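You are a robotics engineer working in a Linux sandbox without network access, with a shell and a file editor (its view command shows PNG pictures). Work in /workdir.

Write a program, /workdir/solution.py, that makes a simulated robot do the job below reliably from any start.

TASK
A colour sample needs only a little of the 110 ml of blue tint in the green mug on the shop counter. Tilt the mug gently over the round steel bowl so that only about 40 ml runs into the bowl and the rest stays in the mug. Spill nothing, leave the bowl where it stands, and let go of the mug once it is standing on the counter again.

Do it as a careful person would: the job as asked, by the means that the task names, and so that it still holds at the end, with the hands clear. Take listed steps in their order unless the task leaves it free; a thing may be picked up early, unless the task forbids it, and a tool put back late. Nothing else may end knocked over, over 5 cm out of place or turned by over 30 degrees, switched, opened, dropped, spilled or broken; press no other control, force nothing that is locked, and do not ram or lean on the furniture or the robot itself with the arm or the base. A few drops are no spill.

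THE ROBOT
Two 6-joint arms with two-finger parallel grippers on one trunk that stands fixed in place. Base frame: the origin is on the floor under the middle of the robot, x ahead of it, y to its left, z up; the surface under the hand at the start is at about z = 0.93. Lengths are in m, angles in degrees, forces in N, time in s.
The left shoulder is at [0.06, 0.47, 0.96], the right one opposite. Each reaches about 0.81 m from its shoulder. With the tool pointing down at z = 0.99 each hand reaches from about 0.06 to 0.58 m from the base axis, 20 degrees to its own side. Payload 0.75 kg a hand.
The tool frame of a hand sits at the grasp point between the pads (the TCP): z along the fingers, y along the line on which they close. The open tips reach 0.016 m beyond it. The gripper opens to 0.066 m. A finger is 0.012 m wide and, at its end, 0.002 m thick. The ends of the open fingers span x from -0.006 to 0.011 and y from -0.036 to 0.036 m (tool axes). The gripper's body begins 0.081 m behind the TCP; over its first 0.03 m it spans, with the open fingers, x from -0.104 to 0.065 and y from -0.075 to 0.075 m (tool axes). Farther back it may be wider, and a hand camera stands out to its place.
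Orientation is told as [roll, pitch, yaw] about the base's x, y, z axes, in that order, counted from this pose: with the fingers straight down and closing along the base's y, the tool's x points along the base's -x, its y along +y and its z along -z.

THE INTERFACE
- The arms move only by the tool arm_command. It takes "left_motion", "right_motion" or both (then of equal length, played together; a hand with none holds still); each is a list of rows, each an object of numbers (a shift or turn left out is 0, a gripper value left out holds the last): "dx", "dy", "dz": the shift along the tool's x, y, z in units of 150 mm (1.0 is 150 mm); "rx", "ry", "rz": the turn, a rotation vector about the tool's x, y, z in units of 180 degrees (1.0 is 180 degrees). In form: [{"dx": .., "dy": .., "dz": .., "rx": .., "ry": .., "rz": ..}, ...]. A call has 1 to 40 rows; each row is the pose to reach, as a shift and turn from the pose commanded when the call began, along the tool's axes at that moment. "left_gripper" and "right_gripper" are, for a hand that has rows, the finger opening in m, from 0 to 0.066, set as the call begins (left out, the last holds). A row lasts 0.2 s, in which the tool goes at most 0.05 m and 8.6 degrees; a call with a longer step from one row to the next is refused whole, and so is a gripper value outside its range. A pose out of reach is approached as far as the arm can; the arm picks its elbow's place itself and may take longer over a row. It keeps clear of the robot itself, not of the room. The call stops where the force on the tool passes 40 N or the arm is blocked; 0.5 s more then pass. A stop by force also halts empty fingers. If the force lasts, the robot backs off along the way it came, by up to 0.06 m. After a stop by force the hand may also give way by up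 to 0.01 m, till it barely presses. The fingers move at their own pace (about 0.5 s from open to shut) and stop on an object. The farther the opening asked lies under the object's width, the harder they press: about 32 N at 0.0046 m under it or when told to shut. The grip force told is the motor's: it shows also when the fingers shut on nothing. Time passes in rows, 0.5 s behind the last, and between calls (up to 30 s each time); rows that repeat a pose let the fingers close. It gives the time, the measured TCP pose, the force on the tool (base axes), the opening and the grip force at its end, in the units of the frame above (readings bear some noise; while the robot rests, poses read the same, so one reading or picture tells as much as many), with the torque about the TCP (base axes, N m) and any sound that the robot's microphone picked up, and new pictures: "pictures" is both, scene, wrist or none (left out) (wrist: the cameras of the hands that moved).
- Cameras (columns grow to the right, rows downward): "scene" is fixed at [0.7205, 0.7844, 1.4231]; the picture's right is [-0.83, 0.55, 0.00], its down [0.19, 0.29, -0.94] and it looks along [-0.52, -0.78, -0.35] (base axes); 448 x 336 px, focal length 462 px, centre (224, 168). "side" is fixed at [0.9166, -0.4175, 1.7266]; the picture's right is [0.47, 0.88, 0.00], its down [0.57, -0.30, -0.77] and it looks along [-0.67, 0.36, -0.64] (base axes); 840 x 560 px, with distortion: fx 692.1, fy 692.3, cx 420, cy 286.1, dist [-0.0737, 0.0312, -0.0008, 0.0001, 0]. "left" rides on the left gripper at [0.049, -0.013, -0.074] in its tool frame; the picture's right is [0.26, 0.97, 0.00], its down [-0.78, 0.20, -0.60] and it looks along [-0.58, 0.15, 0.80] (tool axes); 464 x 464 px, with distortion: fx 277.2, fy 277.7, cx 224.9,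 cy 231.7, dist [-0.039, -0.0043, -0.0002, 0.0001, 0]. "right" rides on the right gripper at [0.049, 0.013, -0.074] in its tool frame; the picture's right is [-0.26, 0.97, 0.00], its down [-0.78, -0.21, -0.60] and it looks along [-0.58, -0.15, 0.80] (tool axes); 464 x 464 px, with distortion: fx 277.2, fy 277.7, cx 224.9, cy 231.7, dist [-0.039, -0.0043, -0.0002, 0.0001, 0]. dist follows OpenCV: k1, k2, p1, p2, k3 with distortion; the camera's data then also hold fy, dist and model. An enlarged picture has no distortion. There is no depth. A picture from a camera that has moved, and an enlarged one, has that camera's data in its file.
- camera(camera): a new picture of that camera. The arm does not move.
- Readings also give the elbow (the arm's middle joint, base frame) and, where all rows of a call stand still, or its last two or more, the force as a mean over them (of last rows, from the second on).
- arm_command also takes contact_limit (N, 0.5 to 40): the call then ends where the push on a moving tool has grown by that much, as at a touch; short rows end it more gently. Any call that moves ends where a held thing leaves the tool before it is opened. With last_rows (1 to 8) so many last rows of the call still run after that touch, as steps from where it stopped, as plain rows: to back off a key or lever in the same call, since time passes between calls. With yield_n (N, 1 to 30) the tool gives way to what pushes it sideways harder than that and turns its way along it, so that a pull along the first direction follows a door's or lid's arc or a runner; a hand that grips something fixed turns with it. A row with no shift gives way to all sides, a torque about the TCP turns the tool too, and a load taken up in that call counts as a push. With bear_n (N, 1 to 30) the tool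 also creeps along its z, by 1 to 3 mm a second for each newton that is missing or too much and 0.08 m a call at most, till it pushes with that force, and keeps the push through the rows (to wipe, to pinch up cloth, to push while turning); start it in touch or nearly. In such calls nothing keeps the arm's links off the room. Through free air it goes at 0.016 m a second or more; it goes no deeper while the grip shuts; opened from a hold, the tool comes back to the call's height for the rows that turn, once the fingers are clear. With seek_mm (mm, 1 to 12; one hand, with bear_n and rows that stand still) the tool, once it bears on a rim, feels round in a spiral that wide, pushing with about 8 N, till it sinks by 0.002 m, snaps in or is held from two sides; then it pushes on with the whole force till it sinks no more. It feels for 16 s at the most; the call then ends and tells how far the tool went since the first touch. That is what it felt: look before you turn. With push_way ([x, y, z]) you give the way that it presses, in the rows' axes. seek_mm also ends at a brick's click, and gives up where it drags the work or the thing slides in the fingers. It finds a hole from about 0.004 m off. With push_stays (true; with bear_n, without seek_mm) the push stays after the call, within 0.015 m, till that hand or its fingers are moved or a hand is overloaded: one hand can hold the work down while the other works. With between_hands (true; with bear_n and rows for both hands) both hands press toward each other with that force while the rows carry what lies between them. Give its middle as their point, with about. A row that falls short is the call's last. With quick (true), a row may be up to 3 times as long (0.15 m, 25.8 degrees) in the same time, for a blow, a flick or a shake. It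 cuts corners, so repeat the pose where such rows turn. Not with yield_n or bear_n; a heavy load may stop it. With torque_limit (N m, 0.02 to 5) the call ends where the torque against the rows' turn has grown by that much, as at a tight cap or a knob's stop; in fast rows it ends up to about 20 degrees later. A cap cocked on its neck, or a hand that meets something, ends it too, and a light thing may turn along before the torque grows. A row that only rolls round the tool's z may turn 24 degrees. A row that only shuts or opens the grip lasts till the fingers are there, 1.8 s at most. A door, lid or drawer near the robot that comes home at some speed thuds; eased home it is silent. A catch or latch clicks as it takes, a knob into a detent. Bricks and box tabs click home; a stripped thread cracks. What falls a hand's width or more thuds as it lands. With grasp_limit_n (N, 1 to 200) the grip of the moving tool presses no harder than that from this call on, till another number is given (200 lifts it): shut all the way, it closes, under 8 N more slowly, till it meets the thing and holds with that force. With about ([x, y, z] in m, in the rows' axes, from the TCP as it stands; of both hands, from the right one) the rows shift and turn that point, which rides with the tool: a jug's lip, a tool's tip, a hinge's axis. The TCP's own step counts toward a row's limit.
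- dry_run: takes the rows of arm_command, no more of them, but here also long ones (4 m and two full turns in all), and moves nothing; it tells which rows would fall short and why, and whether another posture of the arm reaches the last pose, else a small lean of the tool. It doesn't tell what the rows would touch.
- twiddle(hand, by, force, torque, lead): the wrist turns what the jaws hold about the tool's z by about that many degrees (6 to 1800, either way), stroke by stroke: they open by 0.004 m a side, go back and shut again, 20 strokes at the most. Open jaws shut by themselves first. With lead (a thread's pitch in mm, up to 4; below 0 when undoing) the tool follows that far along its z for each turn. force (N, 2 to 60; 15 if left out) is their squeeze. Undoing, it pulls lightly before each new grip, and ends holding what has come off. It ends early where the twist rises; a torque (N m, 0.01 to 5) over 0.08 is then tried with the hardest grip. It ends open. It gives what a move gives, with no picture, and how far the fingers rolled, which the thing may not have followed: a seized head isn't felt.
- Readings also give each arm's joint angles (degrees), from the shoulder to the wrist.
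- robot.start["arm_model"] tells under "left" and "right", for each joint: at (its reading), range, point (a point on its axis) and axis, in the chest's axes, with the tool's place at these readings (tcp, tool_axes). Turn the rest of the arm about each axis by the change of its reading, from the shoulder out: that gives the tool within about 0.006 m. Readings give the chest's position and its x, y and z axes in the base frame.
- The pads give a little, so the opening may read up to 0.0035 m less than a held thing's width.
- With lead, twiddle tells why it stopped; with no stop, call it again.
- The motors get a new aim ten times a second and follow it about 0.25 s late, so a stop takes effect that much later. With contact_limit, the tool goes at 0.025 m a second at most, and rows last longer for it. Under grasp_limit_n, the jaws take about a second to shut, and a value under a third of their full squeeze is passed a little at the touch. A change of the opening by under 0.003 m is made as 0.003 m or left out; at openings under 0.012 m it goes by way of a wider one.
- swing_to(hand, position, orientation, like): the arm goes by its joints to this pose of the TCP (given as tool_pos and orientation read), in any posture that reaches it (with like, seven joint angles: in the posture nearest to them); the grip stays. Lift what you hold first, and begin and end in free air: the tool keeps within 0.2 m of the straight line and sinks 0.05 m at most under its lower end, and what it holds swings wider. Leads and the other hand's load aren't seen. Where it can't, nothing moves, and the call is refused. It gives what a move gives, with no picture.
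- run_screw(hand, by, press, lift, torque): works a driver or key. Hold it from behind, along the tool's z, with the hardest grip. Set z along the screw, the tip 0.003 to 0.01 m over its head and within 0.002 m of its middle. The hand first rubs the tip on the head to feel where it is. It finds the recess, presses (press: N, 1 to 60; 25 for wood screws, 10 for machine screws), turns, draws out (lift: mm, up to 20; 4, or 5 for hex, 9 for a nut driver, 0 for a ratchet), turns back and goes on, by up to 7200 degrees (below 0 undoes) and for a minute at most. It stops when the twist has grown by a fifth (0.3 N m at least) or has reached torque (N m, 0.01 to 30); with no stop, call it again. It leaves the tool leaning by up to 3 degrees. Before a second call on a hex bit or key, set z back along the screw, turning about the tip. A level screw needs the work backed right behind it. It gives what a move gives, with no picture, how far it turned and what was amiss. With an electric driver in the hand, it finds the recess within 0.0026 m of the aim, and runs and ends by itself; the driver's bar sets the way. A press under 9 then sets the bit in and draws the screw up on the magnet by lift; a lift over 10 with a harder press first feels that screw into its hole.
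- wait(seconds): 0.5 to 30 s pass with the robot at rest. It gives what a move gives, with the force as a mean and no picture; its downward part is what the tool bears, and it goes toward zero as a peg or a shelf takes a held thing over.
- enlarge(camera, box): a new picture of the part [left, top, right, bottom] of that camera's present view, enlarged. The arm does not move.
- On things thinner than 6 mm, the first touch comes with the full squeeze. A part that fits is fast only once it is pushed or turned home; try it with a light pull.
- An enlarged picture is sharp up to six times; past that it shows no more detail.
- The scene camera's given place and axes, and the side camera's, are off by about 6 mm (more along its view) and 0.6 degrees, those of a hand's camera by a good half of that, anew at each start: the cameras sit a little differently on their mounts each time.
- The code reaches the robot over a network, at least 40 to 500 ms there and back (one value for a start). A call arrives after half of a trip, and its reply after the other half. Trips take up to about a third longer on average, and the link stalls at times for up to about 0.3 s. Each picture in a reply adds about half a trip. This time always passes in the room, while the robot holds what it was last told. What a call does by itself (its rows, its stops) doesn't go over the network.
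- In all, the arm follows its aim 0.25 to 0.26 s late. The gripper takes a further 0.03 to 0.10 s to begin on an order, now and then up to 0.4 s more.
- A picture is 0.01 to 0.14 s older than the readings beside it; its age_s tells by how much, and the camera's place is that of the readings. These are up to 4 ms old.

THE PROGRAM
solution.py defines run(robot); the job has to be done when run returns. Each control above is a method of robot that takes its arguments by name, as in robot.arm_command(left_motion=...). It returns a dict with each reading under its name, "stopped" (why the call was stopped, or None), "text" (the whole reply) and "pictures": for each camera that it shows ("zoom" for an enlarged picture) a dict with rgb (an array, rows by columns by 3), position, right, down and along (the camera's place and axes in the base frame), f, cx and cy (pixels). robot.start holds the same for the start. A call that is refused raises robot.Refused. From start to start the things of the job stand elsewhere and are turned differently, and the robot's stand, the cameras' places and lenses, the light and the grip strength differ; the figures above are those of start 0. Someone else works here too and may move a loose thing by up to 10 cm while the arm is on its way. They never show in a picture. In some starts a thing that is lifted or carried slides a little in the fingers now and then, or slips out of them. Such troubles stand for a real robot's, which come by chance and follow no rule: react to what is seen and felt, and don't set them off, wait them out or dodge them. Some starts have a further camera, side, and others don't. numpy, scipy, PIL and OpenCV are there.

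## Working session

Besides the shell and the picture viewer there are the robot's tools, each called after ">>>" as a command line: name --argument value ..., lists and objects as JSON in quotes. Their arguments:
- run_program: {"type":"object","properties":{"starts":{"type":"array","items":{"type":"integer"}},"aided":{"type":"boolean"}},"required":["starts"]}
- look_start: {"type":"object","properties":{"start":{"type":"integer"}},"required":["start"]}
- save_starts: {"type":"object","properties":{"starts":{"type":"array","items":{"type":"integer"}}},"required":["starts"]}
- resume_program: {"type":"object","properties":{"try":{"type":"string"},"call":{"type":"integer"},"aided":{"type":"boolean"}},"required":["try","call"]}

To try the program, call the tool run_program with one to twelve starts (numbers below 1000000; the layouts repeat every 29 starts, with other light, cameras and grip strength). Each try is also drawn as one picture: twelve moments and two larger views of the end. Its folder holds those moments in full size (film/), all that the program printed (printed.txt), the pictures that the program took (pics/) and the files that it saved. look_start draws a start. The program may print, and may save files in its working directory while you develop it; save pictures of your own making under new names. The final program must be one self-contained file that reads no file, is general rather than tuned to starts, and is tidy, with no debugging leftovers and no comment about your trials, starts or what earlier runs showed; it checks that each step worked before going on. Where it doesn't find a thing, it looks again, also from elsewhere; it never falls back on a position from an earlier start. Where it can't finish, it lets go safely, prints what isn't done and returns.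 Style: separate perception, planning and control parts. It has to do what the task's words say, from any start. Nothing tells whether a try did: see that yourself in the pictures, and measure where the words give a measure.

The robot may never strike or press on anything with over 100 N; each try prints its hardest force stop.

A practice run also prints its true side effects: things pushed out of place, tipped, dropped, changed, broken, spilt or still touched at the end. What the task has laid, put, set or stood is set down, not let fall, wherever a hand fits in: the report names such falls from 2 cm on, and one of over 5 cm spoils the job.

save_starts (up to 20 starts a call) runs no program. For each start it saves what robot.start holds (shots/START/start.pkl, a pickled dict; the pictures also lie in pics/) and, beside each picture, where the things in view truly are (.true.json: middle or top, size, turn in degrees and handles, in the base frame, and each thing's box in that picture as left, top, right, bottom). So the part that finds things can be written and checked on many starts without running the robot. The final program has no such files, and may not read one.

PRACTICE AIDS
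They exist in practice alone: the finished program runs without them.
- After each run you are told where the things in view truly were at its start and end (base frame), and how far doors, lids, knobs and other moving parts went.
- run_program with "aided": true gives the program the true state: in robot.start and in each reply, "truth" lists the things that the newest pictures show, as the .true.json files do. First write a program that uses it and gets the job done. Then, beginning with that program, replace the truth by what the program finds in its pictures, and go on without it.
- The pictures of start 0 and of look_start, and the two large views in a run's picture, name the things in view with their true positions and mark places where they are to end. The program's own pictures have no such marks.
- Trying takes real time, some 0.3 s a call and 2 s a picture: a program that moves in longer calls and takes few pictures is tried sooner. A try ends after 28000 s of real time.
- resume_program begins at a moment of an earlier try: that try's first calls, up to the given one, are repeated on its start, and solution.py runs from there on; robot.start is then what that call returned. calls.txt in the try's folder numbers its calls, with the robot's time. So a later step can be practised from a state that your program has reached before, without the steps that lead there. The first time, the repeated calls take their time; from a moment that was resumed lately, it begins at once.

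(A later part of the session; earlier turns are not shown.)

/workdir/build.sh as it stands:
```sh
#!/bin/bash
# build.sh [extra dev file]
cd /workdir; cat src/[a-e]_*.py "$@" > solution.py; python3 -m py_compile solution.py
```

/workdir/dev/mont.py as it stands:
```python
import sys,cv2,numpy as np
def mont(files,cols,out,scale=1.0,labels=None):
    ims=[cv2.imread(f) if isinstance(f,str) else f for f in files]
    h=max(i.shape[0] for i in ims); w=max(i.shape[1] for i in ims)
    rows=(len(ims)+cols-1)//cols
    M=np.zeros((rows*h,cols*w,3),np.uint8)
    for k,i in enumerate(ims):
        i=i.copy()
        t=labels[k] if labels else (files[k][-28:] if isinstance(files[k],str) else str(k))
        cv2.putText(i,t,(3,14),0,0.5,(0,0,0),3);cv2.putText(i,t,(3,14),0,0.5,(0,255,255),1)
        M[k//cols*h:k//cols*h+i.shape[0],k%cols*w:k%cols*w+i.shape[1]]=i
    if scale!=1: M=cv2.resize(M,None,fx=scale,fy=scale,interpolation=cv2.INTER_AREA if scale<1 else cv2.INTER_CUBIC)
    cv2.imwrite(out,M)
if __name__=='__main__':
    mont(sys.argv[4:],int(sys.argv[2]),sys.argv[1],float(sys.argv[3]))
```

View /workdir/runs/033_start509/film.png

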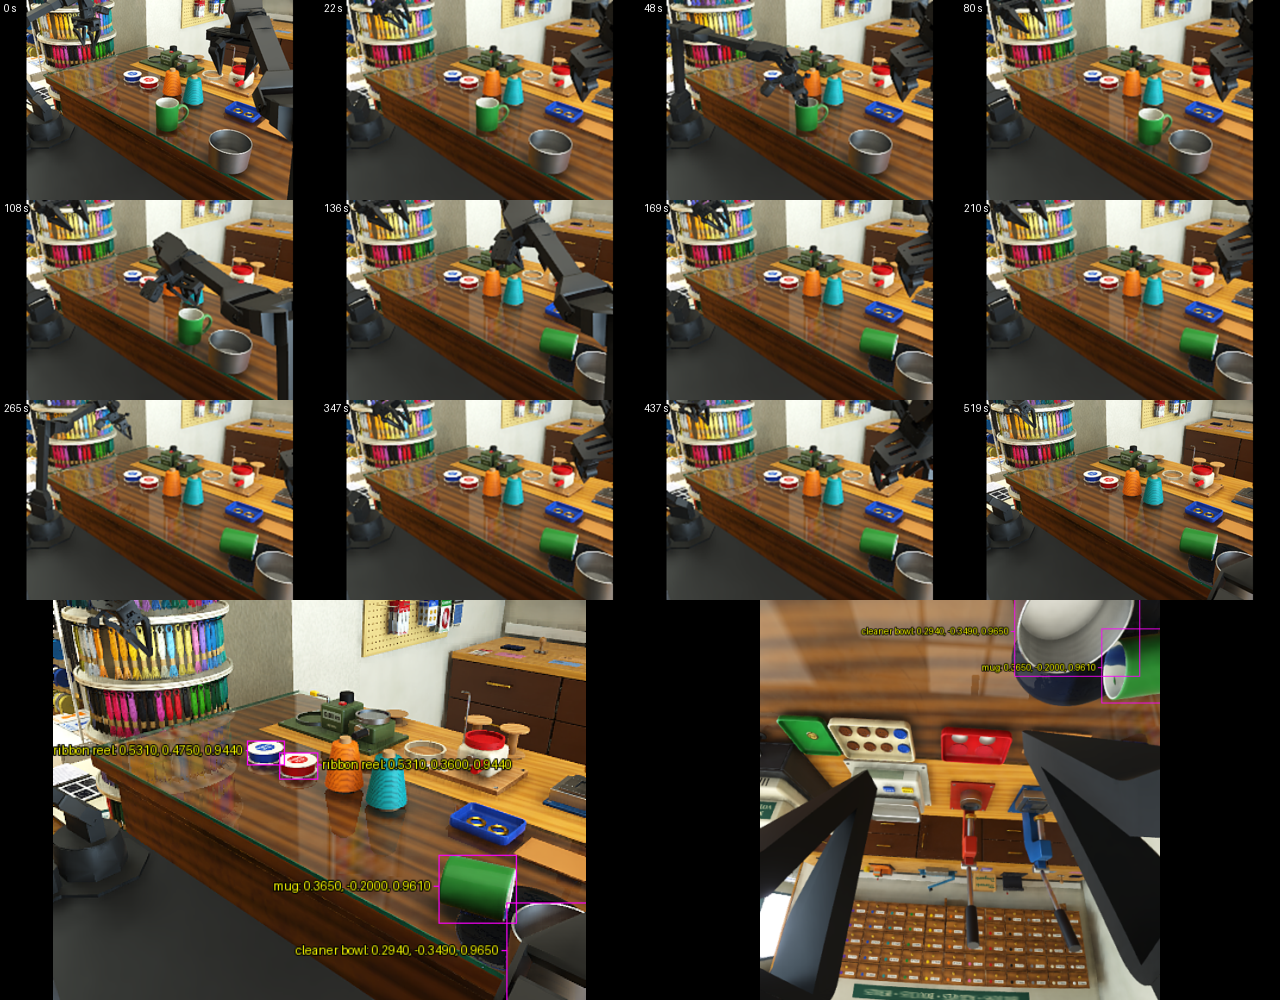

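```bash
cd /workdir; ./build.sh; md5sum solution.py dev/final_v9.py runs/032_start500/solution.py
```

```text
1dfbf9883d62b78aeef4601427a365dd  solution.py
1dfbf9883d62b78aeef4601427a365dd  dev/final_v9.py
1dfbf9883d62b78aeef4601427a365dd  runs/032_start500/solution.py
```

>>> run_program --starts '[512,513,514,515,516,517,518,519,520,521,522,523]'

```text
start 512: the program ran to its end; ended at 146 s after 87 calls; force stops 0; side effects: none; picture: runs/034_start512/film.png
truly, at the start (base frame, m): mug middle [0.467, 0.193, 0.977], turned 51.0 degrees; cleaner bowl middle [0.474, -0.048, 0.965], turned 119.0 degrees; button blank middle [0.613, -0.45, 0.937], turned 0.0 degrees; button blank middle [0.613, -0.51, 0.937], turned 0.0 degrees; wool cone middle [0.625, 0.19, 0.99], turned 0.0 degrees; blank dish middle [0.635, -0.475, 0.941], turned 90.0 degrees; wool cone middle [0.625, 0.305, 0.99], turned 0.0 degrees; coat button middle [0.61, -0.64, 0.937], turned 0.0 degrees; leather disc middle [0.656, -0.45, 0.935], turned 0.0 degrees; leather disc middle [0.656, -0.51, 0.935], turned 0.0 degrees; leather luggage tag middle [0.62, -0.295, 0.931], turned 90.0 degrees; coat button middle [0.61, -0.68, 0.937], turned 0.0 degrees
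truly, at the end (base frame, m): mug middle [0.466, 0.191, 0.977], turned 54.0 degrees; cleaner bowl middle [0.474, -0.048, 0.965], turned 119.0 degrees
truly, parts that move: ribbon meter crank turns from 0 (shut) to 360 (open) degrees: -0 at the start, -0 to -0 on the way, -0 at the end; wool winder crank turns from 0 (shut) to 360 (open) degrees: -0 at the start, -0 to -0 on the way, -0 at the end; ribbon meter turntable turns from 0 (shut) to 360 (open) degrees: -0 at the start, -0 to -0 on the way, -0 at the end; wool winder turntable turns from 0 (shut) to 360 (open) degrees: -0 at the start, -0 to -0 on the way, -0 at the end; eyelet press lever turns from 0 (shut) to 55 (open) degrees: -0 at the start, -0 to -0 on the way, -0 at the end; eyelet press ram slides from 0 (shut) to 37 (open) mm: 0 at the start, 0 to 0 on the way, 0 at the end; eyelet press punch slides from 0 (shut) to 10 (open) mm: -0 at the start, -0 to -0 on the way, -0 at the end
Done: about 37 ml were poured, and 67 ml stay in the mug.

start 513: the program ran to its end; ended at 231 s after 150 calls; force stops 0; side effects: none; picture: runs/034_start513/film.png
truly, at the start (base frame, m): mug middle [0.365, 0.187, 0.977], turned 66.0 degrees; cleaner bowl middle [0.447, -0.209, 0.965], turned 54.0 degrees; ribbon reel middle [0.542, 0.525, 0.944], turned 0.0 degrees; ribbon reel middle [0.542, 0.41, 0.944], turned 0.0 degrees; wool cone middle [0.542, 0.265, 0.99], turned 0.0 degrees; coat button middle [0.61, -0.54, 0.937], turned 0.0 degrees; button blank middle [0.613, -0.41, 0.937], turned 0.0 degrees; coat button middle [0.61, -0.58, 0.937], turned 0.0 degrees; button blank middle [0.613, -0.35, 0.937], turned 0.0 degrees; coat button middle [0.61, -0.62, 0.937],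 turned 0.0 degrees; blank dish middle [0.635, -0.375, 0.941], turned 90.0 degrees; button dish middle [0.635, -0.6, 0.941], turned 90.0 degrees; leather disc middle [0.656, -0.41, 0.935], turned 0.0 degrees; coat button middle [0.61, -0.66, 0.937], turned 0.0 degrees; coat button middle [0.66, -0.54, 0.937], turned 0.0 degrees; coat button middle [0.66, -0.58, 0.937], turned 0.0 degrees
truly, at the end (base frame, m): mug middle [0.396, -0.015, 0.977], turned 69.0 degrees; cleaner bowl middle [0.447, -0.209, 0.965], turned 54.0 degrees; ribbon reel middle [0.542, 0.525, 0.944], turned 0.0 degrees; ribbon reel middle [0.542, 0.41, 0.944], turned 0.0 degrees
truly, parts that move: wool winder crank turns from 0 (shut) to 360 (open) degrees: -0 at the start, -0 to -0 on the way, -0 at the end; ribbon meter crank turns from 0 (shut) to 360 (open) degrees: -0 at the start, -0 to -0 on the way, -0 at the end; wool winder turntable turns from 0 (shut) to 360 (open) degrees: -0 at the start, -0 to -0 on the way, -0 at the end; eyelet press ram slides from 0 (shut) to 37 (open) mm: 0 at the start, 0 to 0 on the way, 0 at the end; eyelet press punch slides from 0 (shut) to 10 (open) mm: -0 at the start, -0 to -0 on the way, -0 at the end; eyelet press lever turns from 0 (shut) to 55 (open) degrees: -0 at the start, -0 to -0 on the way, -0 at the end; button press lever turns from 0 (shut) to 55 (open) degrees: -0 at the start, -0 to -0 on the way, -0 at the end; button press ram slides from 0 (shut) to 39 (open) mm: 0 at the start, 0 to 0 on the way, 0 at the end
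Beginning anew: the fingers did not get round the mug's wall.
Done: about 42 ml were poured, and 39 ml stay in the mug.

start 514: the program ran to its end; ended at 220 s after 128 calls; force stops 0; side effects: none; picture: runs/034_start514/film.png
truly, at the start (base frame, m): mug middle [0.495, 0.131, 0.977], turned -172.0 degrees; cleaner bowl middle [0.464, -0.108, 0.965], turned 130.0 degrees; ribbon reel middle [0.632, 0.46, 0.944], turned 0.0 degrees; wool cone middle [0.632, 0.315, 0.99], turned 0.0 degrees; ribbon reel middle [0.632, 0.575, 0.944], turned 0.0 degrees; coat button middle [0.66, -0.49, 0.937], turned 0.0 degrees; coat button middle [0.66, -0.53, 0.937], turned 0.0 degrees; coat button middle [0.66, -0.57, 0.937], turned 0.0 degrees; button blank middle [0.663, -0.36, 0.937], turned 0.0 degrees; coat button middle [0.66, -0.61, 0.937], turned 0.0 degrees
truly, at the end (base frame, m): mug middle [0.397, 0.012, 0.977], turned -159.0 degrees; cleaner bowl middle [0.464, -0.108, 0.965], turned 130.0 degrees
truly, parts that move: wool winder crank turns from 0 (shut) to 360 (open) degrees: -0 at the start, -0 to -0 on the way, -0 at the end; wool winder turntable turns from 0 (shut) to 360 (open) degrees: -0 at the start, -0 to -0 on the way, -0 at the end; ribbon meter crank turns from 0 (shut) to 360 (open) degrees: -0 at the start, -0 to -0 on the way, -0 at the end; eyelet press lever turns from 0 (shut) to 55 (open) degrees: -0 at the start, -0 to -0 on the way, -0 at the end
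Done: about 39 ml were poured, and 49 ml stay in the mug.

start 515: the program ran to its end; ended at 149 s after 93 calls; force stops 0; side effects: none; picture: runs/034_start515/film.png
truly, at the start (base frame, m): mug middle [0.375, 0.155, 0.977], turned -46.0 degrees; cleaner bowl middle [0.323, -0.097, 0.965], turned -27.0 degrees; button blank middle [0.563, -0.45, 0.937], turned 0.0 degrees; button blank middle [0.563, -0.51, 0.937], turned 0.0 degrees; ribbon reel middle [0.575, 0.486, 0.944], turned 0.0 degrees; blank dish middle [0.585, -0.475, 0.941], turned 90.0 degrees; ribbon reel middle [0.575, 0.371, 0.944], turned 0.0 degrees; leather disc middle [0.606, -0.45, 0.935], turned 0.0 degrees; coat button middle [0.56, -0.64, 0.937], turned 0.0 degrees; leather disc middle [0.606, -0.51, 0.935], turned 0.0 degrees; leather luggage tag middle [0.57, -0.295, 0.931], turned 90.0 degrees; coat button middle [0.56, -0.68, 0.937], turned 0.0 degrees; wool cone middle [0.575, 0.226, 0.99], turned 0.0 degrees; coat button middle [0.61, -0.64, 0.937], turned 0.0 degrees; coat button middle [0.56, -0.72, 0.937], turned 0.0 degrees; button dish middle [0.585, -0.7, 0.941], turned 90.0 degrees
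truly, at the end (base frame, m): mug middle [0.379, 0.157, 0.977], turned -41.0 degrees; cleaner bowl middle [0.323, -0.097, 0.965], turned -27.0 degrees
truly, parts that move: ribbon meter crank turns from 0 (shut) to 360 (open) degrees: -0 at the start, -0 to -0 on the way, -0 at the end; wool winder crank turns from 0 (shut) to 360 (open) degrees: -0 at the start, -0 to -0 on the way, -0 at the end; wool winder turntable turns from 0 (shut) to 360 (open) degrees: -0 at the start, -0 to -0 on the way, -0 at the end
Done: about 40 ml were poured, and 57 ml stay in the mug.

start 516: the program ran to its end; ended at 221 s after 135 calls; force stops 0; side effects: none; picture: runs/034_start516/film.png
truly, at the start (base frame, m): mug middle [0.479, 0.159, 0.977], turned 47.0 degrees; cleaner bowl middle [0.442, -0.108, 0.965], turned -47.0 degrees; button blank middle [0.563, -0.46, 0.937], turned 0.0 degrees; button blank middle [0.563, -0.4, 0.937], turned 0.0 degrees; coat button middle [0.56, -0.59, 0.937], turned 0.0 degrees; blank dish middle [0.585, -0.425, 0.941], turned 90.0 degrees; coat button middle [0.56, -0.63, 0.937], turned 0.0 degrees; leather disc middle [0.606, -0.46, 0.935], turned 0.0 degrees; leather disc middle [0.606, -0.4, 0.935], turned 0.0 degrees; ribbon reel middle [0.626, 0.475, 0.944], turned 0.0 degrees; coat button middle [0.56, -0.67, 0.937], turned 0.0 degrees; coat button middle [0.61, -0.59, 0.937], turned 0.0 degrees; button dish middle [0.585, -0.65, 0.941], turned 90.0 degrees; ribbon reel middle [0.626, 0.36, 0.944], turned 0.0 degrees; coat button middle [0.61, -0.63, 0.937], turned 0.0 degrees; coat button middle [0.56, -0.71, 0.937], turned 0.0 degrees
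truly, at the end (base frame, m): mug middle [0.392, 0.017, 0.977], turned 35.0 degrees; cleaner bowl middle [0.442, -0.108, 0.965], turned -47.0 degrees
truly, parts that move: ribbon meter crank turns from 0 (shut) to 360 (open) degrees: -0 at the start, -0 to -0 on the way, -0 at the end; wool winder crank turns from 0 (shut) to 360 (open) degrees: -0 at the start, -0 to -0 on the way, -0 at the end; wool winder turntable turns from 0 (shut) to 360 (open) degrees: -0 at the start, -0 to -0 on the way, -0 at the end; ribbon meter turntable turns from 0 (shut) to 360 (open) degrees: -0 at the start, -0 to -0 on the way, -0 at the end; eyelet press lever turns from 0 (shut) to 55 (open) degrees: -0 at the start, -0 to -0 on the way, -0 at the end; eyelet press ram slides from 0 (shut) to 37 (open) mm: 0 at the start, 0 to 0 on the way, 0 at the end; eyelet press punch slides from 0 (shut) to 10 (open) mm: -0 at the start, -0 to -0 on the way, -0 at the end
Done: about 40 ml were poured, and 66 ml stay in the mug.

start 517: the program ran to its end; ended at 129 s after 92 calls; force stops 0; side effects: none; picture: runs/034_start517/film.png
truly, at the start (base frame, m): mug middle [0.448, 0.275, 0.977], turned 92.0 degrees; cleaner bowl middle [0.418, 0.001, 0.965], turned -31.0 degrees; coat button middle [0.56, -0.49, 0.937], turned 0.0 degrees; coat button middle [0.56, -0.53, 0.937], turned 0.0 degrees; coat button middle [0.56, -0.57, 0.937], turned 0.0 degrees; button blank middle [0.563, -0.36, 0.937], turned 0.0 degrees; coat button middle [0.56, -0.61, 0.937], turned 0.0 degrees; button dish middle [0.585, -0.55, 0.941], turned 90.0 degrees; coat button middle [0.61, -0.49, 0.937], turned 0.0 degrees; button blank middle [0.563, -0.3, 0.937],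 turned 0.0 degrees; coat button middle [0.61, -0.53, 0.937], turned 0.0 degrees; wool cone middle [0.606, 0.2, 0.99], turned 0.0 degrees; blank dish middle [0.585, -0.325, 0.941], turned 90.0 degrees; coat button middle [0.61, -0.57, 0.937], turned 0.0 degrees; leather disc middle [0.606, -0.36, 0.935], turned 0.0 degrees; wool cone middle [0.606, 0.315, 0.99], turned 0.0 degrees
truly, at the end (base frame, m): mug middle [0.448, 0.277, 0.977], turned 96.0 degrees; cleaner bowl middle [0.418, 0.001, 0.965], turned -31.0 degrees; coat button middle [0.56, -0.49, 0.937], turned 0.0 degrees; coat button middle [0.56, -0.53, 0.937], turned 0.0 degrees
truly, parts that move: wool winder crank turns from 0 (shut) to 360 (open) degrees: -0 at the start, -0 to -0 on the way, -0 at the end; ribbon meter crank turns from 0 (shut) to 360 (open) degrees: -0 at the start, -0 to -0 on the way, -0 at the end; wool winder turntable turns from 0 (shut) to 360 (open) degrees: -0 at the start, -0 to -0 on the way, -0 at the end; ribbon meter turntable turns from 0 (shut) to 360 (open) degrees: -0 at the start, -0 to -0 on the way, -0 at the end; eyelet press lever turns from 0 (shut) to 55 (open) degrees: -0 at the start, -0 to -0 on the way, -0 at the end; eyelet press ram slides from 0 (shut) to 37 (open) mm: 0 at the start, 0 to 0 on the way, 0 at the end; eyelet press punch slides from 0 (shut) to 10 (open) mm: -0 at the start, -0 to -0 on the way, -0 at the end
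Done: about 37 ml were poured, and 58 ml stay in the mug.

start 518: the program ran to its end; ended at 220 s after 144 calls; force stops 0; side effects: none; picture: runs/034_start518/film.png
truly, at the start (base frame, m): mug middle [0.429, 0.324, 0.977], turned 81.0 degrees; cleaner bowl middle [0.338, -0.136, 0.965], turned 162.0 degrees; button blank middle [0.563, -0.46, 0.937], turned 0.0 degrees; button blank middle [0.563, -0.4, 0.937], turned 0.0 degrees; coat button middle [0.56, -0.59, 0.937], turned 0.0 degrees; wool cone middle [0.575, 0.134, 0.99], turned 0.0 degrees; blank dish middle [0.585, -0.425, 0.941], turned 90.0 degrees; wool cone middle [0.575, 0.249, 0.99], turned 0.0 degrees; coat button middle [0.56, -0.63, 0.937], turned 0.0 degrees; leather disc middle [0.606, -0.46, 0.935], turned 0.0 degrees; leather disc middle [0.606, -0.4, 0.935], turned 0.0 degrees; coat button middle [0.56, -0.67, 0.937], turned 0.0 degrees; coat button middle [0.61, -0.59, 0.937], turned 0.0 degrees; button dish middle [0.585, -0.65, 0.941], turned 90.0 degrees; coat button middle [0.61, -0.63, 0.937], turned 0.0 degrees; coat button middle [0.56, -0.71, 0.937], turned 0.0 degrees
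truly, at the end (base frame, m): mug middle [0.37, 0.015, 0.977], turned 63.0 degrees; cleaner bowl middle [0.338, -0.136, 0.965], turned 162.0 degrees
truly, parts that move: ribbon meter crank turns from 0 (shut) to 360 (open) degrees: -0 at the start, -0 to -0 on the way, -0 at the end; ribbon meter zero key slides from 0 (shut) to 3 (open) mm: -0 at the start, -0 to -0 on the way, -0 at the end; ribbon meter turntable turns from 0 (shut) to 360 (open) degrees: -0 at the start, -0 to -0 on the way, -0 at the end; ribbon pinch lever turns from 0 (shut) to 60 (open) degrees: 0 at the start, 0 to 0 on the way, 0 at the end; wool winder crank turns from 0 (shut) to 360 (open) degrees: -0 at the start, -0 to -0 on the way, -0 at the end; wool winder turntable turns from 0 (shut) to 360 (open) degrees: -0 at the start, -0 to -0 on the way, -0 at the end
Done: about 39 ml were poured, and 67 ml stay in the mug.

start 519: the program ran to its end; ended at 222 s after 127 calls; force stops 0; side effects: none; picture: runs/034_start519/film.png
truly, at the start (base frame, m): mug middle [0.439, 0.321, 0.977], turned -74.0 degrees; cleaner bowl middle [0.435, -0.165, 0.965], turned 33.0 degrees; button blank middle [0.613, -0.46, 0.937], turned 0.0 degrees; ribbon reel middle [0.625, 0.479, 0.944], turned 0.0 degrees; button blank middle [0.613, -0.4, 0.937], turned 0.0 degrees; wool cone middle [0.625, 0.334, 0.99], turned 0.0 degrees; coat button middle [0.61, -0.59, 0.937], turned 0.0 degrees; blank dish middle [0.635, -0.425, 0.941], turned 90.0 degrees; ribbon reel middle [0.625, 0.594, 0.944], turned 0.0 degrees; coat button middle [0.61, -0.63, 0.937], turned 0.0 degrees; leather disc middle [0.656, -0.46, 0.935], turned 0.0 degrees; leather disc middle [0.656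, -0.4, 0.935], turned 0.0 degrees; coat button middle [0.61, -0.67, 0.937], turned 0.0 degrees; coat button middle [0.66, -0.59, 0.937], turned 0.0 degrees; button dish middle [0.635, -0.65, 0.941], turned 90.0 degrees; wool cone middle [0.625, 0.219, 0.99], turned 0.0 degrees
truly, at the end (base frame, m): mug middle [0.372, -0.022, 0.977], turned -77.0 degrees; cleaner bowl middle [0.435, -0.165, 0.965], turned 33.0 degrees
truly, parts that move: ribbon meter crank turns from 0 (shut) to 360 (open) degrees: -0 at the start, -0 to -0 on the way, -0 at the end; ribbon meter turntable turns from 0 (shut) to 360 (open) degrees: -0 at the start, -0 to -0 on the way, -0 at the end; ribbon pinch lever turns from 0 (shut) to 60 (open) degrees: 0 at the start, 0 to 0 on the way, 0 at the end; wool winder crank turns from 0 (shut) to 360 (open) degrees: -0 at the start, -0 to -0 on the way, -0 at the end; wool winder turntable turns from 0 (shut) to 360 (open) degrees: -0 at the start, -0 to -0 on the way, -0 at the end; eyelet press lever turns from 0 (shut) to 55 (open) degrees: -0 at the start, -0 to -0 on the way, -0 at the end; eyelet press ram slides from 0 (shut) to 37 (open) mm: 0 at the start, 0 to 0 on the way, 0 at the end; eyelet press punch slides from 0 (shut) to 10 (open) mm: -0 at the start, -0 to -0 on the way, -0 at the end
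Done: about 42 ml were poured, and 46 ml stay in the mug.

start 520: the program ran to its end; ended at 333 s after 199 calls; force stops 0; side effects: none; picture: runs/034_start520/film.png
truly, at the start (base frame, m): mug middle [0.511, 0.129, 0.977], turned 50.0 degrees; cleaner bowl middle [0.403, -0.138, 0.965], turned -62.0 degrees; button blank middle [0.613, -0.45, 0.937], turned 0.0 degrees; button blank middle [0.613, -0.51, 0.937], turned 0.0 degrees; blank dish middle [0.635, -0.475, 0.941], turned 90.0 degrees; coat button middle [0.61, -0.64, 0.937], turned 0.0 degrees; leather disc middle [0.656, -0.45, 0.935], turned 0.0 degrees; leather disc middle [0.656, -0.51, 0.935], turned 0.0 degrees; ribbon reel middle [0.67, 0.425, 0.944], turned 0.0 degrees; leather luggage tag middle [0.62, -0.295, 0.931], turned 90.0 degrees; coat button middle [0.61, -0.68, 0.937], turned 0.0 degrees
truly, at the end (base frame, m): mug middle [0.38, 0.012, 0.977], turned 44.0 degrees; cleaner bowl middle [0.403, -0.138, 0.965], turned -62.0 degrees
truly, parts that move: ribbon meter crank turns from 0 (shut) to 360 (open) degrees: -0 at the start, -0 to -0 on the way, -0 at the end; wool winder crank turns from 0 (shut) to 360 (open) degrees: -0 at the start, -0 to -0 on the way, -0 at the end; wool winder turntable turns from 0 (shut) to 360 (open) degrees: -0 at the start, -0 to -0 on the way, -0 at the end; ribbon meter turntable turns from 0 (shut) to 360 (open) degrees: -0 at the start, -0 to -0 on the way, -0 at the end; ribbon meter zero key slides from 0 (shut) to 3 (open) mm: -0 at the start, -0 to -0 on the way, -0 at the end
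Beginning anew: the tint does not show in the held mug.
Done: about 36 ml were poured, and 43 ml stay in the mug.

start 521: the program ran to its end; ended at 202 s after 120 calls; force stops 0; side effects: none; picture: runs/034_start521/film.png
truly, at the start (base frame, m): mug middle [0.5, 0.175, 0.977], turned 59.0 degrees; cleaner bowl middle [0.438, -0.012, 0.965], turned 148.0 degrees; coat button middle [0.61, -0.48, 0.937], turned 0.0 degrees; coat button middle [0.61, -0.44, 0.937], turned 0.0 degrees; coat button middle [0.61, -0.52, 0.937], turned 0.0 degrees; coat button middle [0.61, -0.56, 0.937], turned 0.0 degrees; button dish middle [0.635, -0.5, 0.941], turned 90.0 degrees; button blank middle [0.613, -0.31, 0.937], turned 0.0 degrees; coat button middle [0.66, -0.48, 0.937], turned 0.0 degrees; coat button middle [0.66, -0.44, 0.937], turned 0.0 degrees; coat button middle [0.66, -0.52, 0.937], turned 0.0 degrees; coat button middle [0.66, -0.56, 0.937], turned 0.0 degrees; wool cone middle [0.625, 0.164, 0.99], turned 0.0 degrees; button blank middle [0.613, -0.25, 0.937], turned 0.0 degrees; coin middle [0.635, -0.647, 0.935], turned 0.0 degrees; coin dish middle [0.635, -0.647, 0.938], turned 0.0 degrees
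truly, at the end (base frame, m): mug middle [0.491, 0.136, 0.977], turned 47.0 degrees; cleaner bowl middle [0.438, -0.012, 0.965], turned 148.0 degrees
truly, parts that move: wool winder crank turns from 0 (shut) to 360 (open) degrees: -0 at the start, -0 to -0 on the way, -0 at the end; wool winder turntable turns from 0 (shut) to 360 (open) degrees: -0 at the start, -0 to -0 on the way, -0 at the end; ribbon meter crank turns from 0 (shut) to 360 (open) degrees: -0 at the start, -0 to -0 on the way, -0 at the end; eyelet press ram slides from 0 (shut) to 37 (open) mm: 0 at the start, 0 to 0 on the way, 0 at the end; eyelet press punch slides from 0 (shut) to 10 (open) mm: -0 at the start, -0 to -0 on the way, -0 at the end; eyelet press lever turns from 0 (shut) to 55 (open) degrees: -0 at the start, -0 to -0 on the way, -0 at the end
Beginning anew: the mug has slid in the fingers.
Done: about 42 ml were poured, and 58 ml stay in the mug.

start 522: the program ran to its end; ended at 244 s after 170 calls; force stops 0; side effects: none; picture: runs/034_start522/film.png
truly, at the start (base frame, m): mug middle [0.403, 0.245, 0.977], turned 70.0 degrees; cleaner bowl middle [0.437, -0.097, 0.965], turned 26.0 degrees; button blank middle [0.563, -0.46, 0.937], turned 0.0 degrees; button blank middle [0.563, -0.4, 0.937], turned 0.0 degrees; coat button middle [0.56, -0.59, 0.937], turned 0.0 degrees; blank dish middle [0.585, -0.425, 0.941], turned 90.0 degrees; coat button middle [0.56, -0.63, 0.937], turned 0.0 degrees; wool cone middle [0.575, 0.203, 0.99], turned 0.0 degrees; leather disc middle [0.606, -0.46, 0.935], turned 0.0 degrees; leather disc middle [0.606, -0.4, 0.935], turned 0.0 degrees; wool cone middle [0.575, 0.318, 0.99], turned 0.0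 degrees; coat button middle [0.56, -0.67, 0.937], turned 0.0 degrees; coat button middle [0.61, -0.59, 0.937], turned 0.0 degrees; button dish middle [0.585, -0.65, 0.941], turned 90.0 degrees; coat button middle [0.61, -0.63, 0.937], turned 0.0 degrees; coat button middle [0.56, -0.71, 0.937], turned 0.0 degrees
truly, at the end (base frame, m): mug middle [0.45, -0.114, 0.995], turned 57.0 degrees; cleaner bowl middle [0.448, -0.117, 0.965], turned 5.0 degrees; button blank middle [0.563, -0.46, 0.937], turned 0.0 degrees
truly, parts that move: ribbon meter crank turns from 0 (shut) to 360 (open) degrees: -0 at the start, -0 to -0 on the way, -0 at the end; wool winder crank turns from 0 (shut) to 360 (open) degrees: -0 at the start, -0 to -0 on the way, -0 at the end; ribbon meter turntable turns from 0 (shut) to 360 (open) degrees: -0 at the start, -0 to -0 on the way, -0 at the end; ribbon pinch lever turns from 0 (shut) to 60 (open) degrees: 0 at the start, 0 to 0 on the way, 0 at the end; wool winder turntable turns from 0 (shut) to 360 (open) degrees: -0 at the start, -0 to -0 on the way, -0 at the end; eyelet press lever turns from 0 (shut) to 55 (open) degrees: -0 at the start, -0 to -0 on the way, -0 at the end; eyelet press ram slides from 0 (shut) to 37 (open) mm: 0 at the start, 0 to 0 on the way, 0 at the end; eyelet press punch slides from 0 (shut) to 10 (open) mm: -0 at the start, -0 to -0 on the way, -0 at the end
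Beginning anew: the right arm was stopped: stopped in row 7 (right hand): the held thing left the tool; the commanded pose is now the measured one.
While freeing the hand, the mug has slipped out of the fingers.
Giving up: the bowl was not found.
Not done: the mug was not seen standing with the dose gone; about 0 ml were poured.

start 523: the program ran to its end; ended at 219 s after 141 calls; force stops 0; side effects: none; picture: runs/034_start523/film.png
truly, at the start (base frame, m): mug middle [0.407, 0.217, 0.977], turned 71.0 degrees; cleaner bowl middle [0.38, -0.138, 0.965], turned 128.0 degrees; button blank middle [0.563, -0.46, 0.937], turned 0.0 degrees; button blank middle [0.563, -0.4, 0.937], turned 0.0 degrees; coat button middle [0.56, -0.59, 0.937], turned 0.0 degrees; blank dish middle [0.585, -0.425, 0.941], turned 90.0 degrees; coat button middle [0.56, -0.63, 0.937], turned 0.0 degrees; leather disc middle [0.606, -0.46, 0.935], turned 0.0 degrees; leather disc middle [0.606, -0.4, 0.935], turned 0.0 degrees; coat button middle [0.56, -0.67, 0.937], turned 0.0 degrees; ribbon reel middle [0.632, 0.475, 0.944], turned 0.0 degrees; coat button middle [0.61, -0.59, 0.937], turned 0.0 degrees; button dish middle [0.585, -0.65, 0.941], turned 90.0 degrees; ribbon reel middle [0.632, 0.36, 0.944], turned 0.0 degrees; coat button middle [0.61, -0.63, 0.937], turned 0.0 degrees; coat button middle [0.56, -0.71, 0.937], turned 0.0 degrees
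truly, at the end (base frame, m): mug middle [0.379, 0.023, 0.977], turned 73.0 degrees; cleaner bowl middle [0.38, -0.138, 0.965], turned 128.0 degrees
truly, parts that move: ribbon meter crank turns from 0 (shut) to 360 (open) degrees: -0 at the start, -0 to -0 on the way, -0 at the end; wool winder crank turns from 0 (shut) to 360 (open) degrees: -0 at the start, -0 to -0 on the way, -0 at the end; ribbon meter turntable turns from 0 (shut) to 360 (open) degrees: -0 at the start, -0 to -0 on the way, -0 at the end; wool winder turntable turns from 0 (shut) to 360 (open) degrees: -0 at the start, -0 to -0 on the way, -0 at the end; eyelet press lever turns from 0 (shut) to 55 (open) degrees: -0 at the start, -0 to -0 on the way, -0 at the end
Done: about 38 ml were poured, and 39 ml stay in the mug.
```

View /workdir/runs/034_start522/film.png

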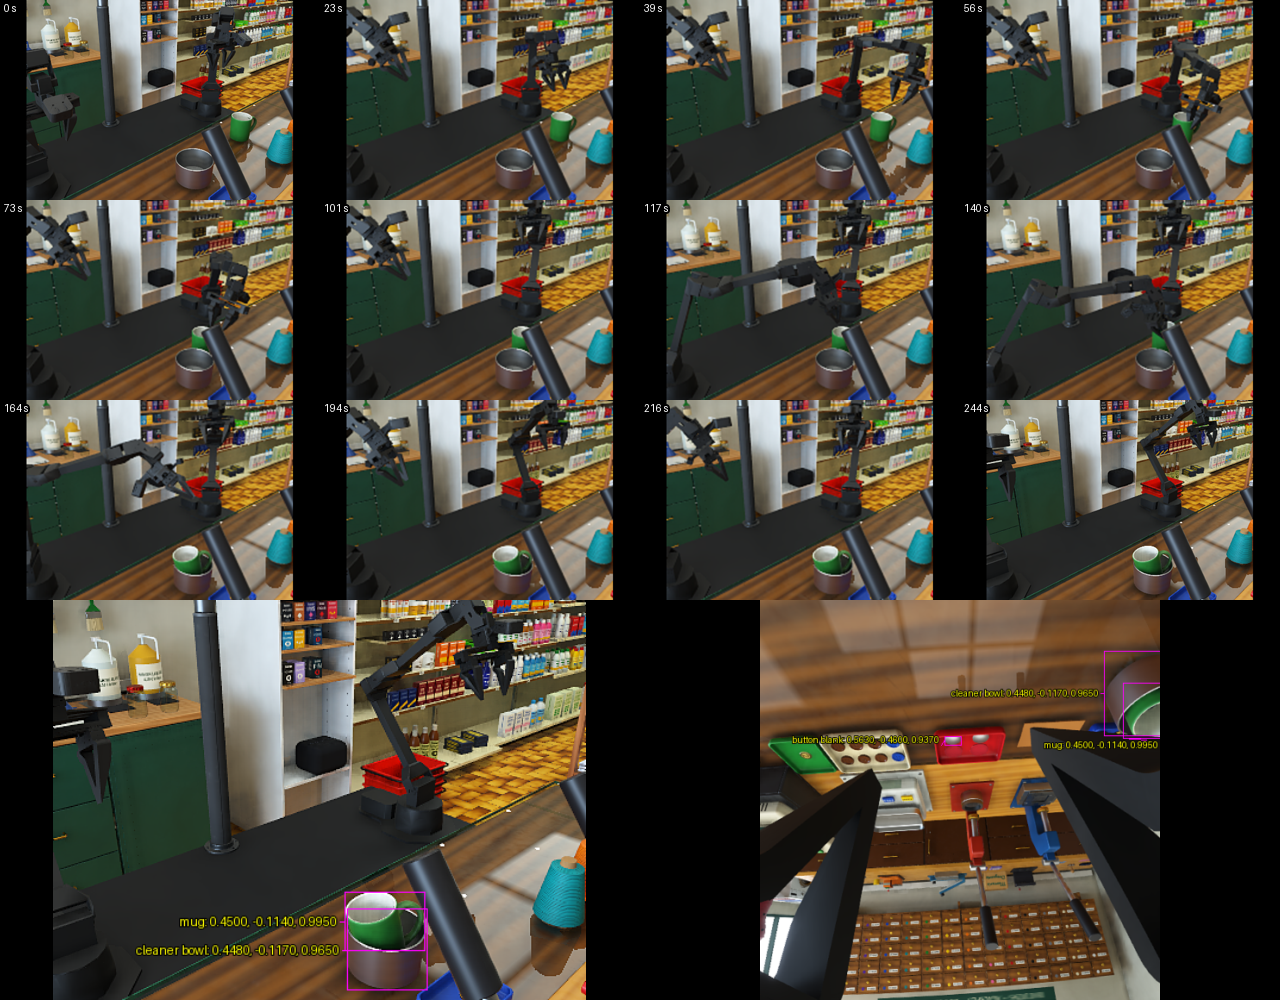

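```bash
cd /workdir; cd runs/034_start520; awk '{print $1,$2,$4}' calls.txt | sed -n '68,125p' | tr '\n' ';'; echo; ls pics | grep png | sed -n '38,80p' | tr '\n' ' '
```

```text
68 118.6 enlarge;69 120.4 arm_command;70 120.7 enlarge;71 122.7 arm_command;72 123.0 enlarge;73 125.6 arm_command;74 125.9 enlarge;75 127.9 arm_command;76 128.2 enlarge;77 128.7 enlarge;78 132.1 arm_command;79 132.4 enlarge;80 135.6 arm_command;81 136.0 enlarge;82 139.0 arm_command;83 139.3 enlarge;84 141.3 arm_command;85 141.6 enlarge;86 142.1 enlarge;87 143.0 enlarge;88 146.4 arm_command;89 148.2 wait;90 148.6 enlarge;91 151.4 arm_command;92 151.7 enlarge;93 154.2 arm_command;94 154.5 enlarge;95 157.1 arm_command;96 157.4 enlarge;97 160.1 arm_command;98 160.4 enlarge;99 162.3 arm_command;100 162.6 enlarge;101 164.7 arm_command;102 165.1 enlarge;103 167.2 arm_command;104 167.5 enlarge;105 169.8 arm_command;106 170.2 enlarge;107 172.3 arm_command;108 172.7 enlarge;109 174.6 arm_command;110 174.9 enlarge;111 175.6 enlarge;112 176.3 enlarge;113 179.9 arm_command;114 183.1 arm_command;115 184.7 arm_command;116 185.0 enlarge;117 188.2 arm_command;118 188.6 enlarge;119 191.9 arm_command;120 192.2 enlarge;121 195.4 arm_command;122 195.7 enlarge;123 197.5 arm_command;124 199.5 arm_command;125 202.9 arm_command;
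074_zoom.png 075_zoom.png 079_zoom.png 081_zoom.png 084_zoom.png 086_zoom.png 088_zoom.png 091_zoom.png 093_zoom.png 095_zoom.png 096_zoom.png 099_zoom.png 101_zoom.png 103_zoom.png 106_zoom.png 107_zoom.png 108_zoom.png 112_zoom.png 114_zoom.png 116_zoom.png 119_zoom.png 121_zoom.png 123_zoom.png 125_zoom.png 128_zoom.png 130_zoom.png 132_zoom.png 134_zoom.png 135_zoom.png 136_zoom.png 141_zoom.png 144_zoom.png 146_zoom.png 148_zoom.png 156_left.png 158_zoom.png 160_right.png 161_zoom.png 164_right.png 165_zoom.png 166_zoom.png 168_zoom.png 170_zoom.png 
```

```bash
cd /workdir/dev; python3 - <<'EOF'
import cv2,glob
from mont import mont
n=['107','114','121','125','130','132','134','136']
mont([cv2.imread(f'/workdir/runs/034_start520/pics/{k}_zoom.png') for k in n],4,'/workdir/dev/m1.png',0.62,n)
EOF
```

```text
(no output)
```

View /workdir/dev/m1.png

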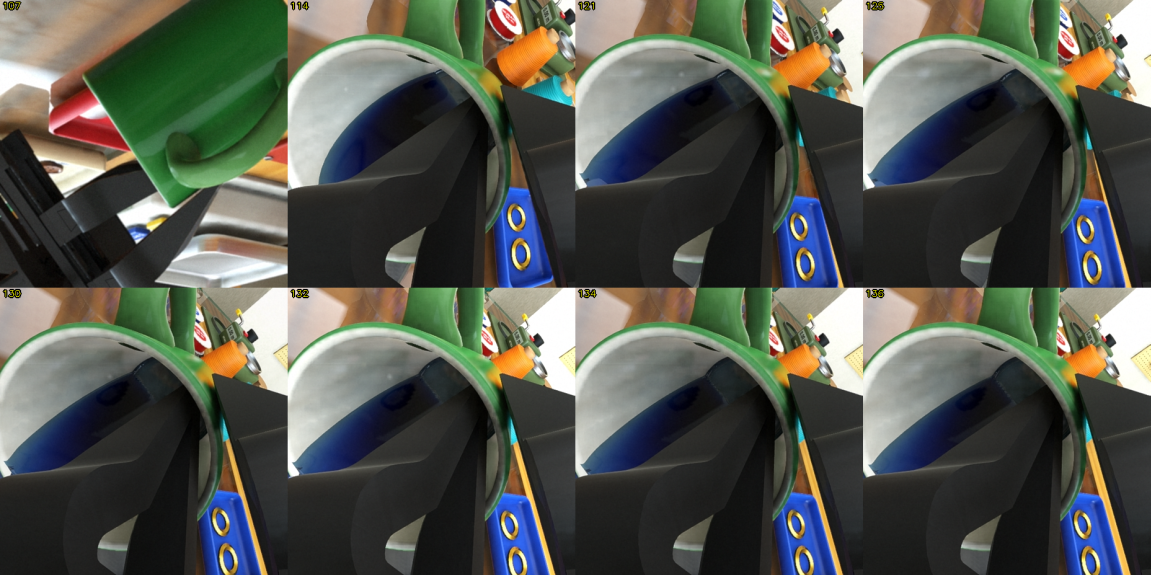

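```bash
cd /workdir/dev; python3 - <<'EOF'
import cv2,glob
from mont import mont
S=range(514,524)
ims=[cv2.imread(sorted(glob.glob(f'/workdir/runs/034_start{s}/film/*.png'))[-1]) for s in S]
print(ims[0].shape)
mont(ims,4,'/workdir/dev/m1.png',380/ims[0].shape[1],[str(s) for s in S])
EOF
cd /workdir; md5sum solution.py runs/034_start523/solution.py; grep -c "open(" solution.py; tail -50 solution.py
```

```text
(400, 640, 3)
1dfbf9883d62b78aeef4601427a365dd  solution.py
1dfbf9883d62b78aeef4601427a365dd  runs/034_start523/solution.py
0
                return
            try:
                if hand.hold is None:
                    hand.withdraw()
                else:
                    hand.grip(0.0)
                    hand.check_hold()
                    self.set_down(hand, hand.home, hand.mug)
            except self.mishaps as trouble:
                print(f"While freeing the hand, {trouble}.")

    def park(self, hand):
        try:
            if hand.at_mug:
                print(f"The {hand.side} hand could not be freed from the mug.")
            else:
                hand.swing(lookout(hand.arm, hand.arm.shoulder + [0.4, 0, 0]))
        except self.mishaps as trouble:
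            print(f"While drawing back, {trouble}.")

    def report(self, done):
        poured = self.rest + DOSE - self.volume if self.tilted else 0.0
        if not done:
            print(f"Not done: the mug was not seen standing with the dose gone; about {poured:.0f} ml were poured.")
        elif poured > DOSE + TOO_MUCH:
            print(f"Not done as asked: about {poured:.0f} ml have left the mug instead of {DOSE:.0f} ml.")
        else:
            print(f"Done: about {poured:.0f} ml were poured, and {self.volume:.0f} ml stay in the mug.")

    def run(self):
        done = False
        for _ in range(ROUNDS):
            try:
                done = self.work_round()
            except self.mishaps as trouble:
                print(f"Beginning anew: {trouble}.")
            except NotFound as trouble:
                print(f"Giving up: {trouble}.")
                break
            for hand in self.hands:
                self.free(hand)
            if done or any(hand.at_mug for hand in self.hands):
                break
        for hand in self.hands:
            self.park(hand)
        self.report(done)


def run(robot):
    Job(robot).run()
```

View /workdir/dev/m1.png

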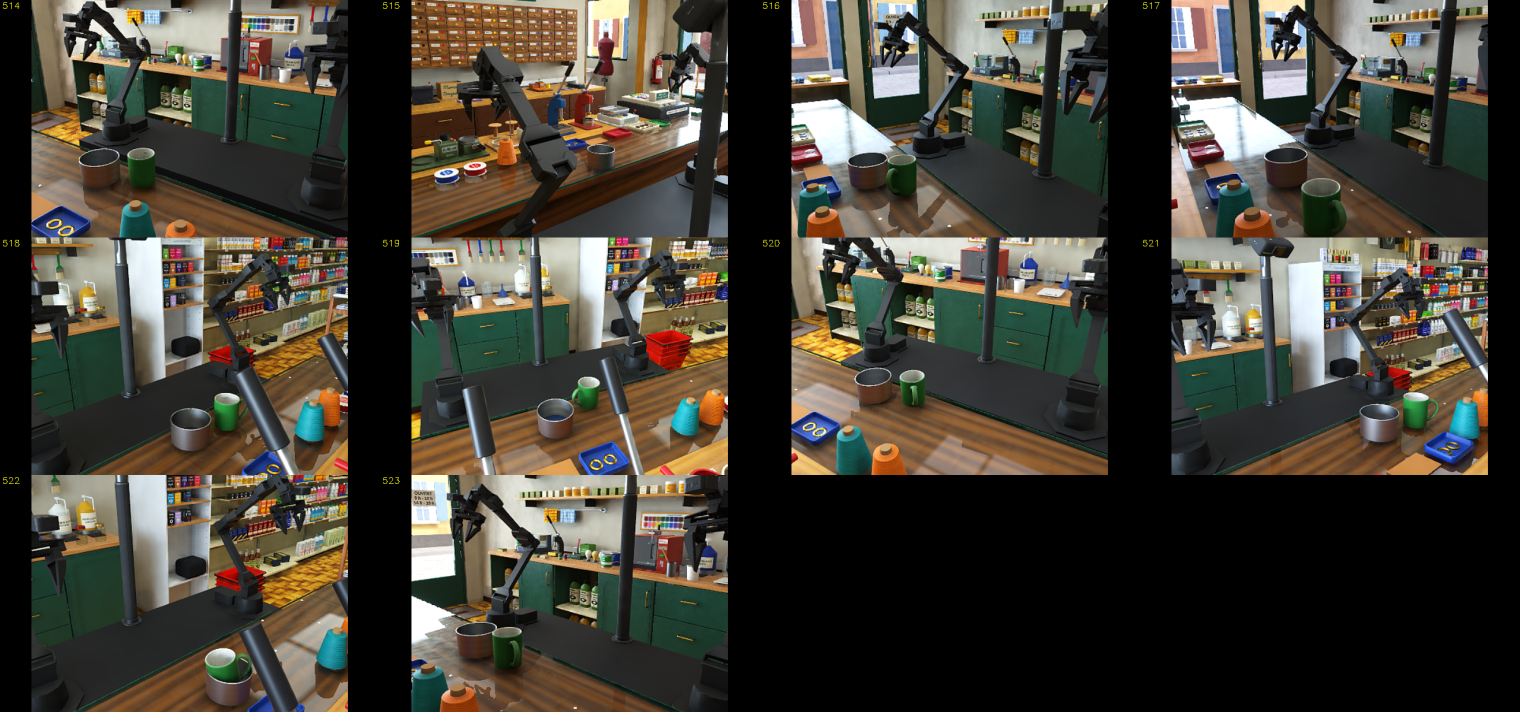

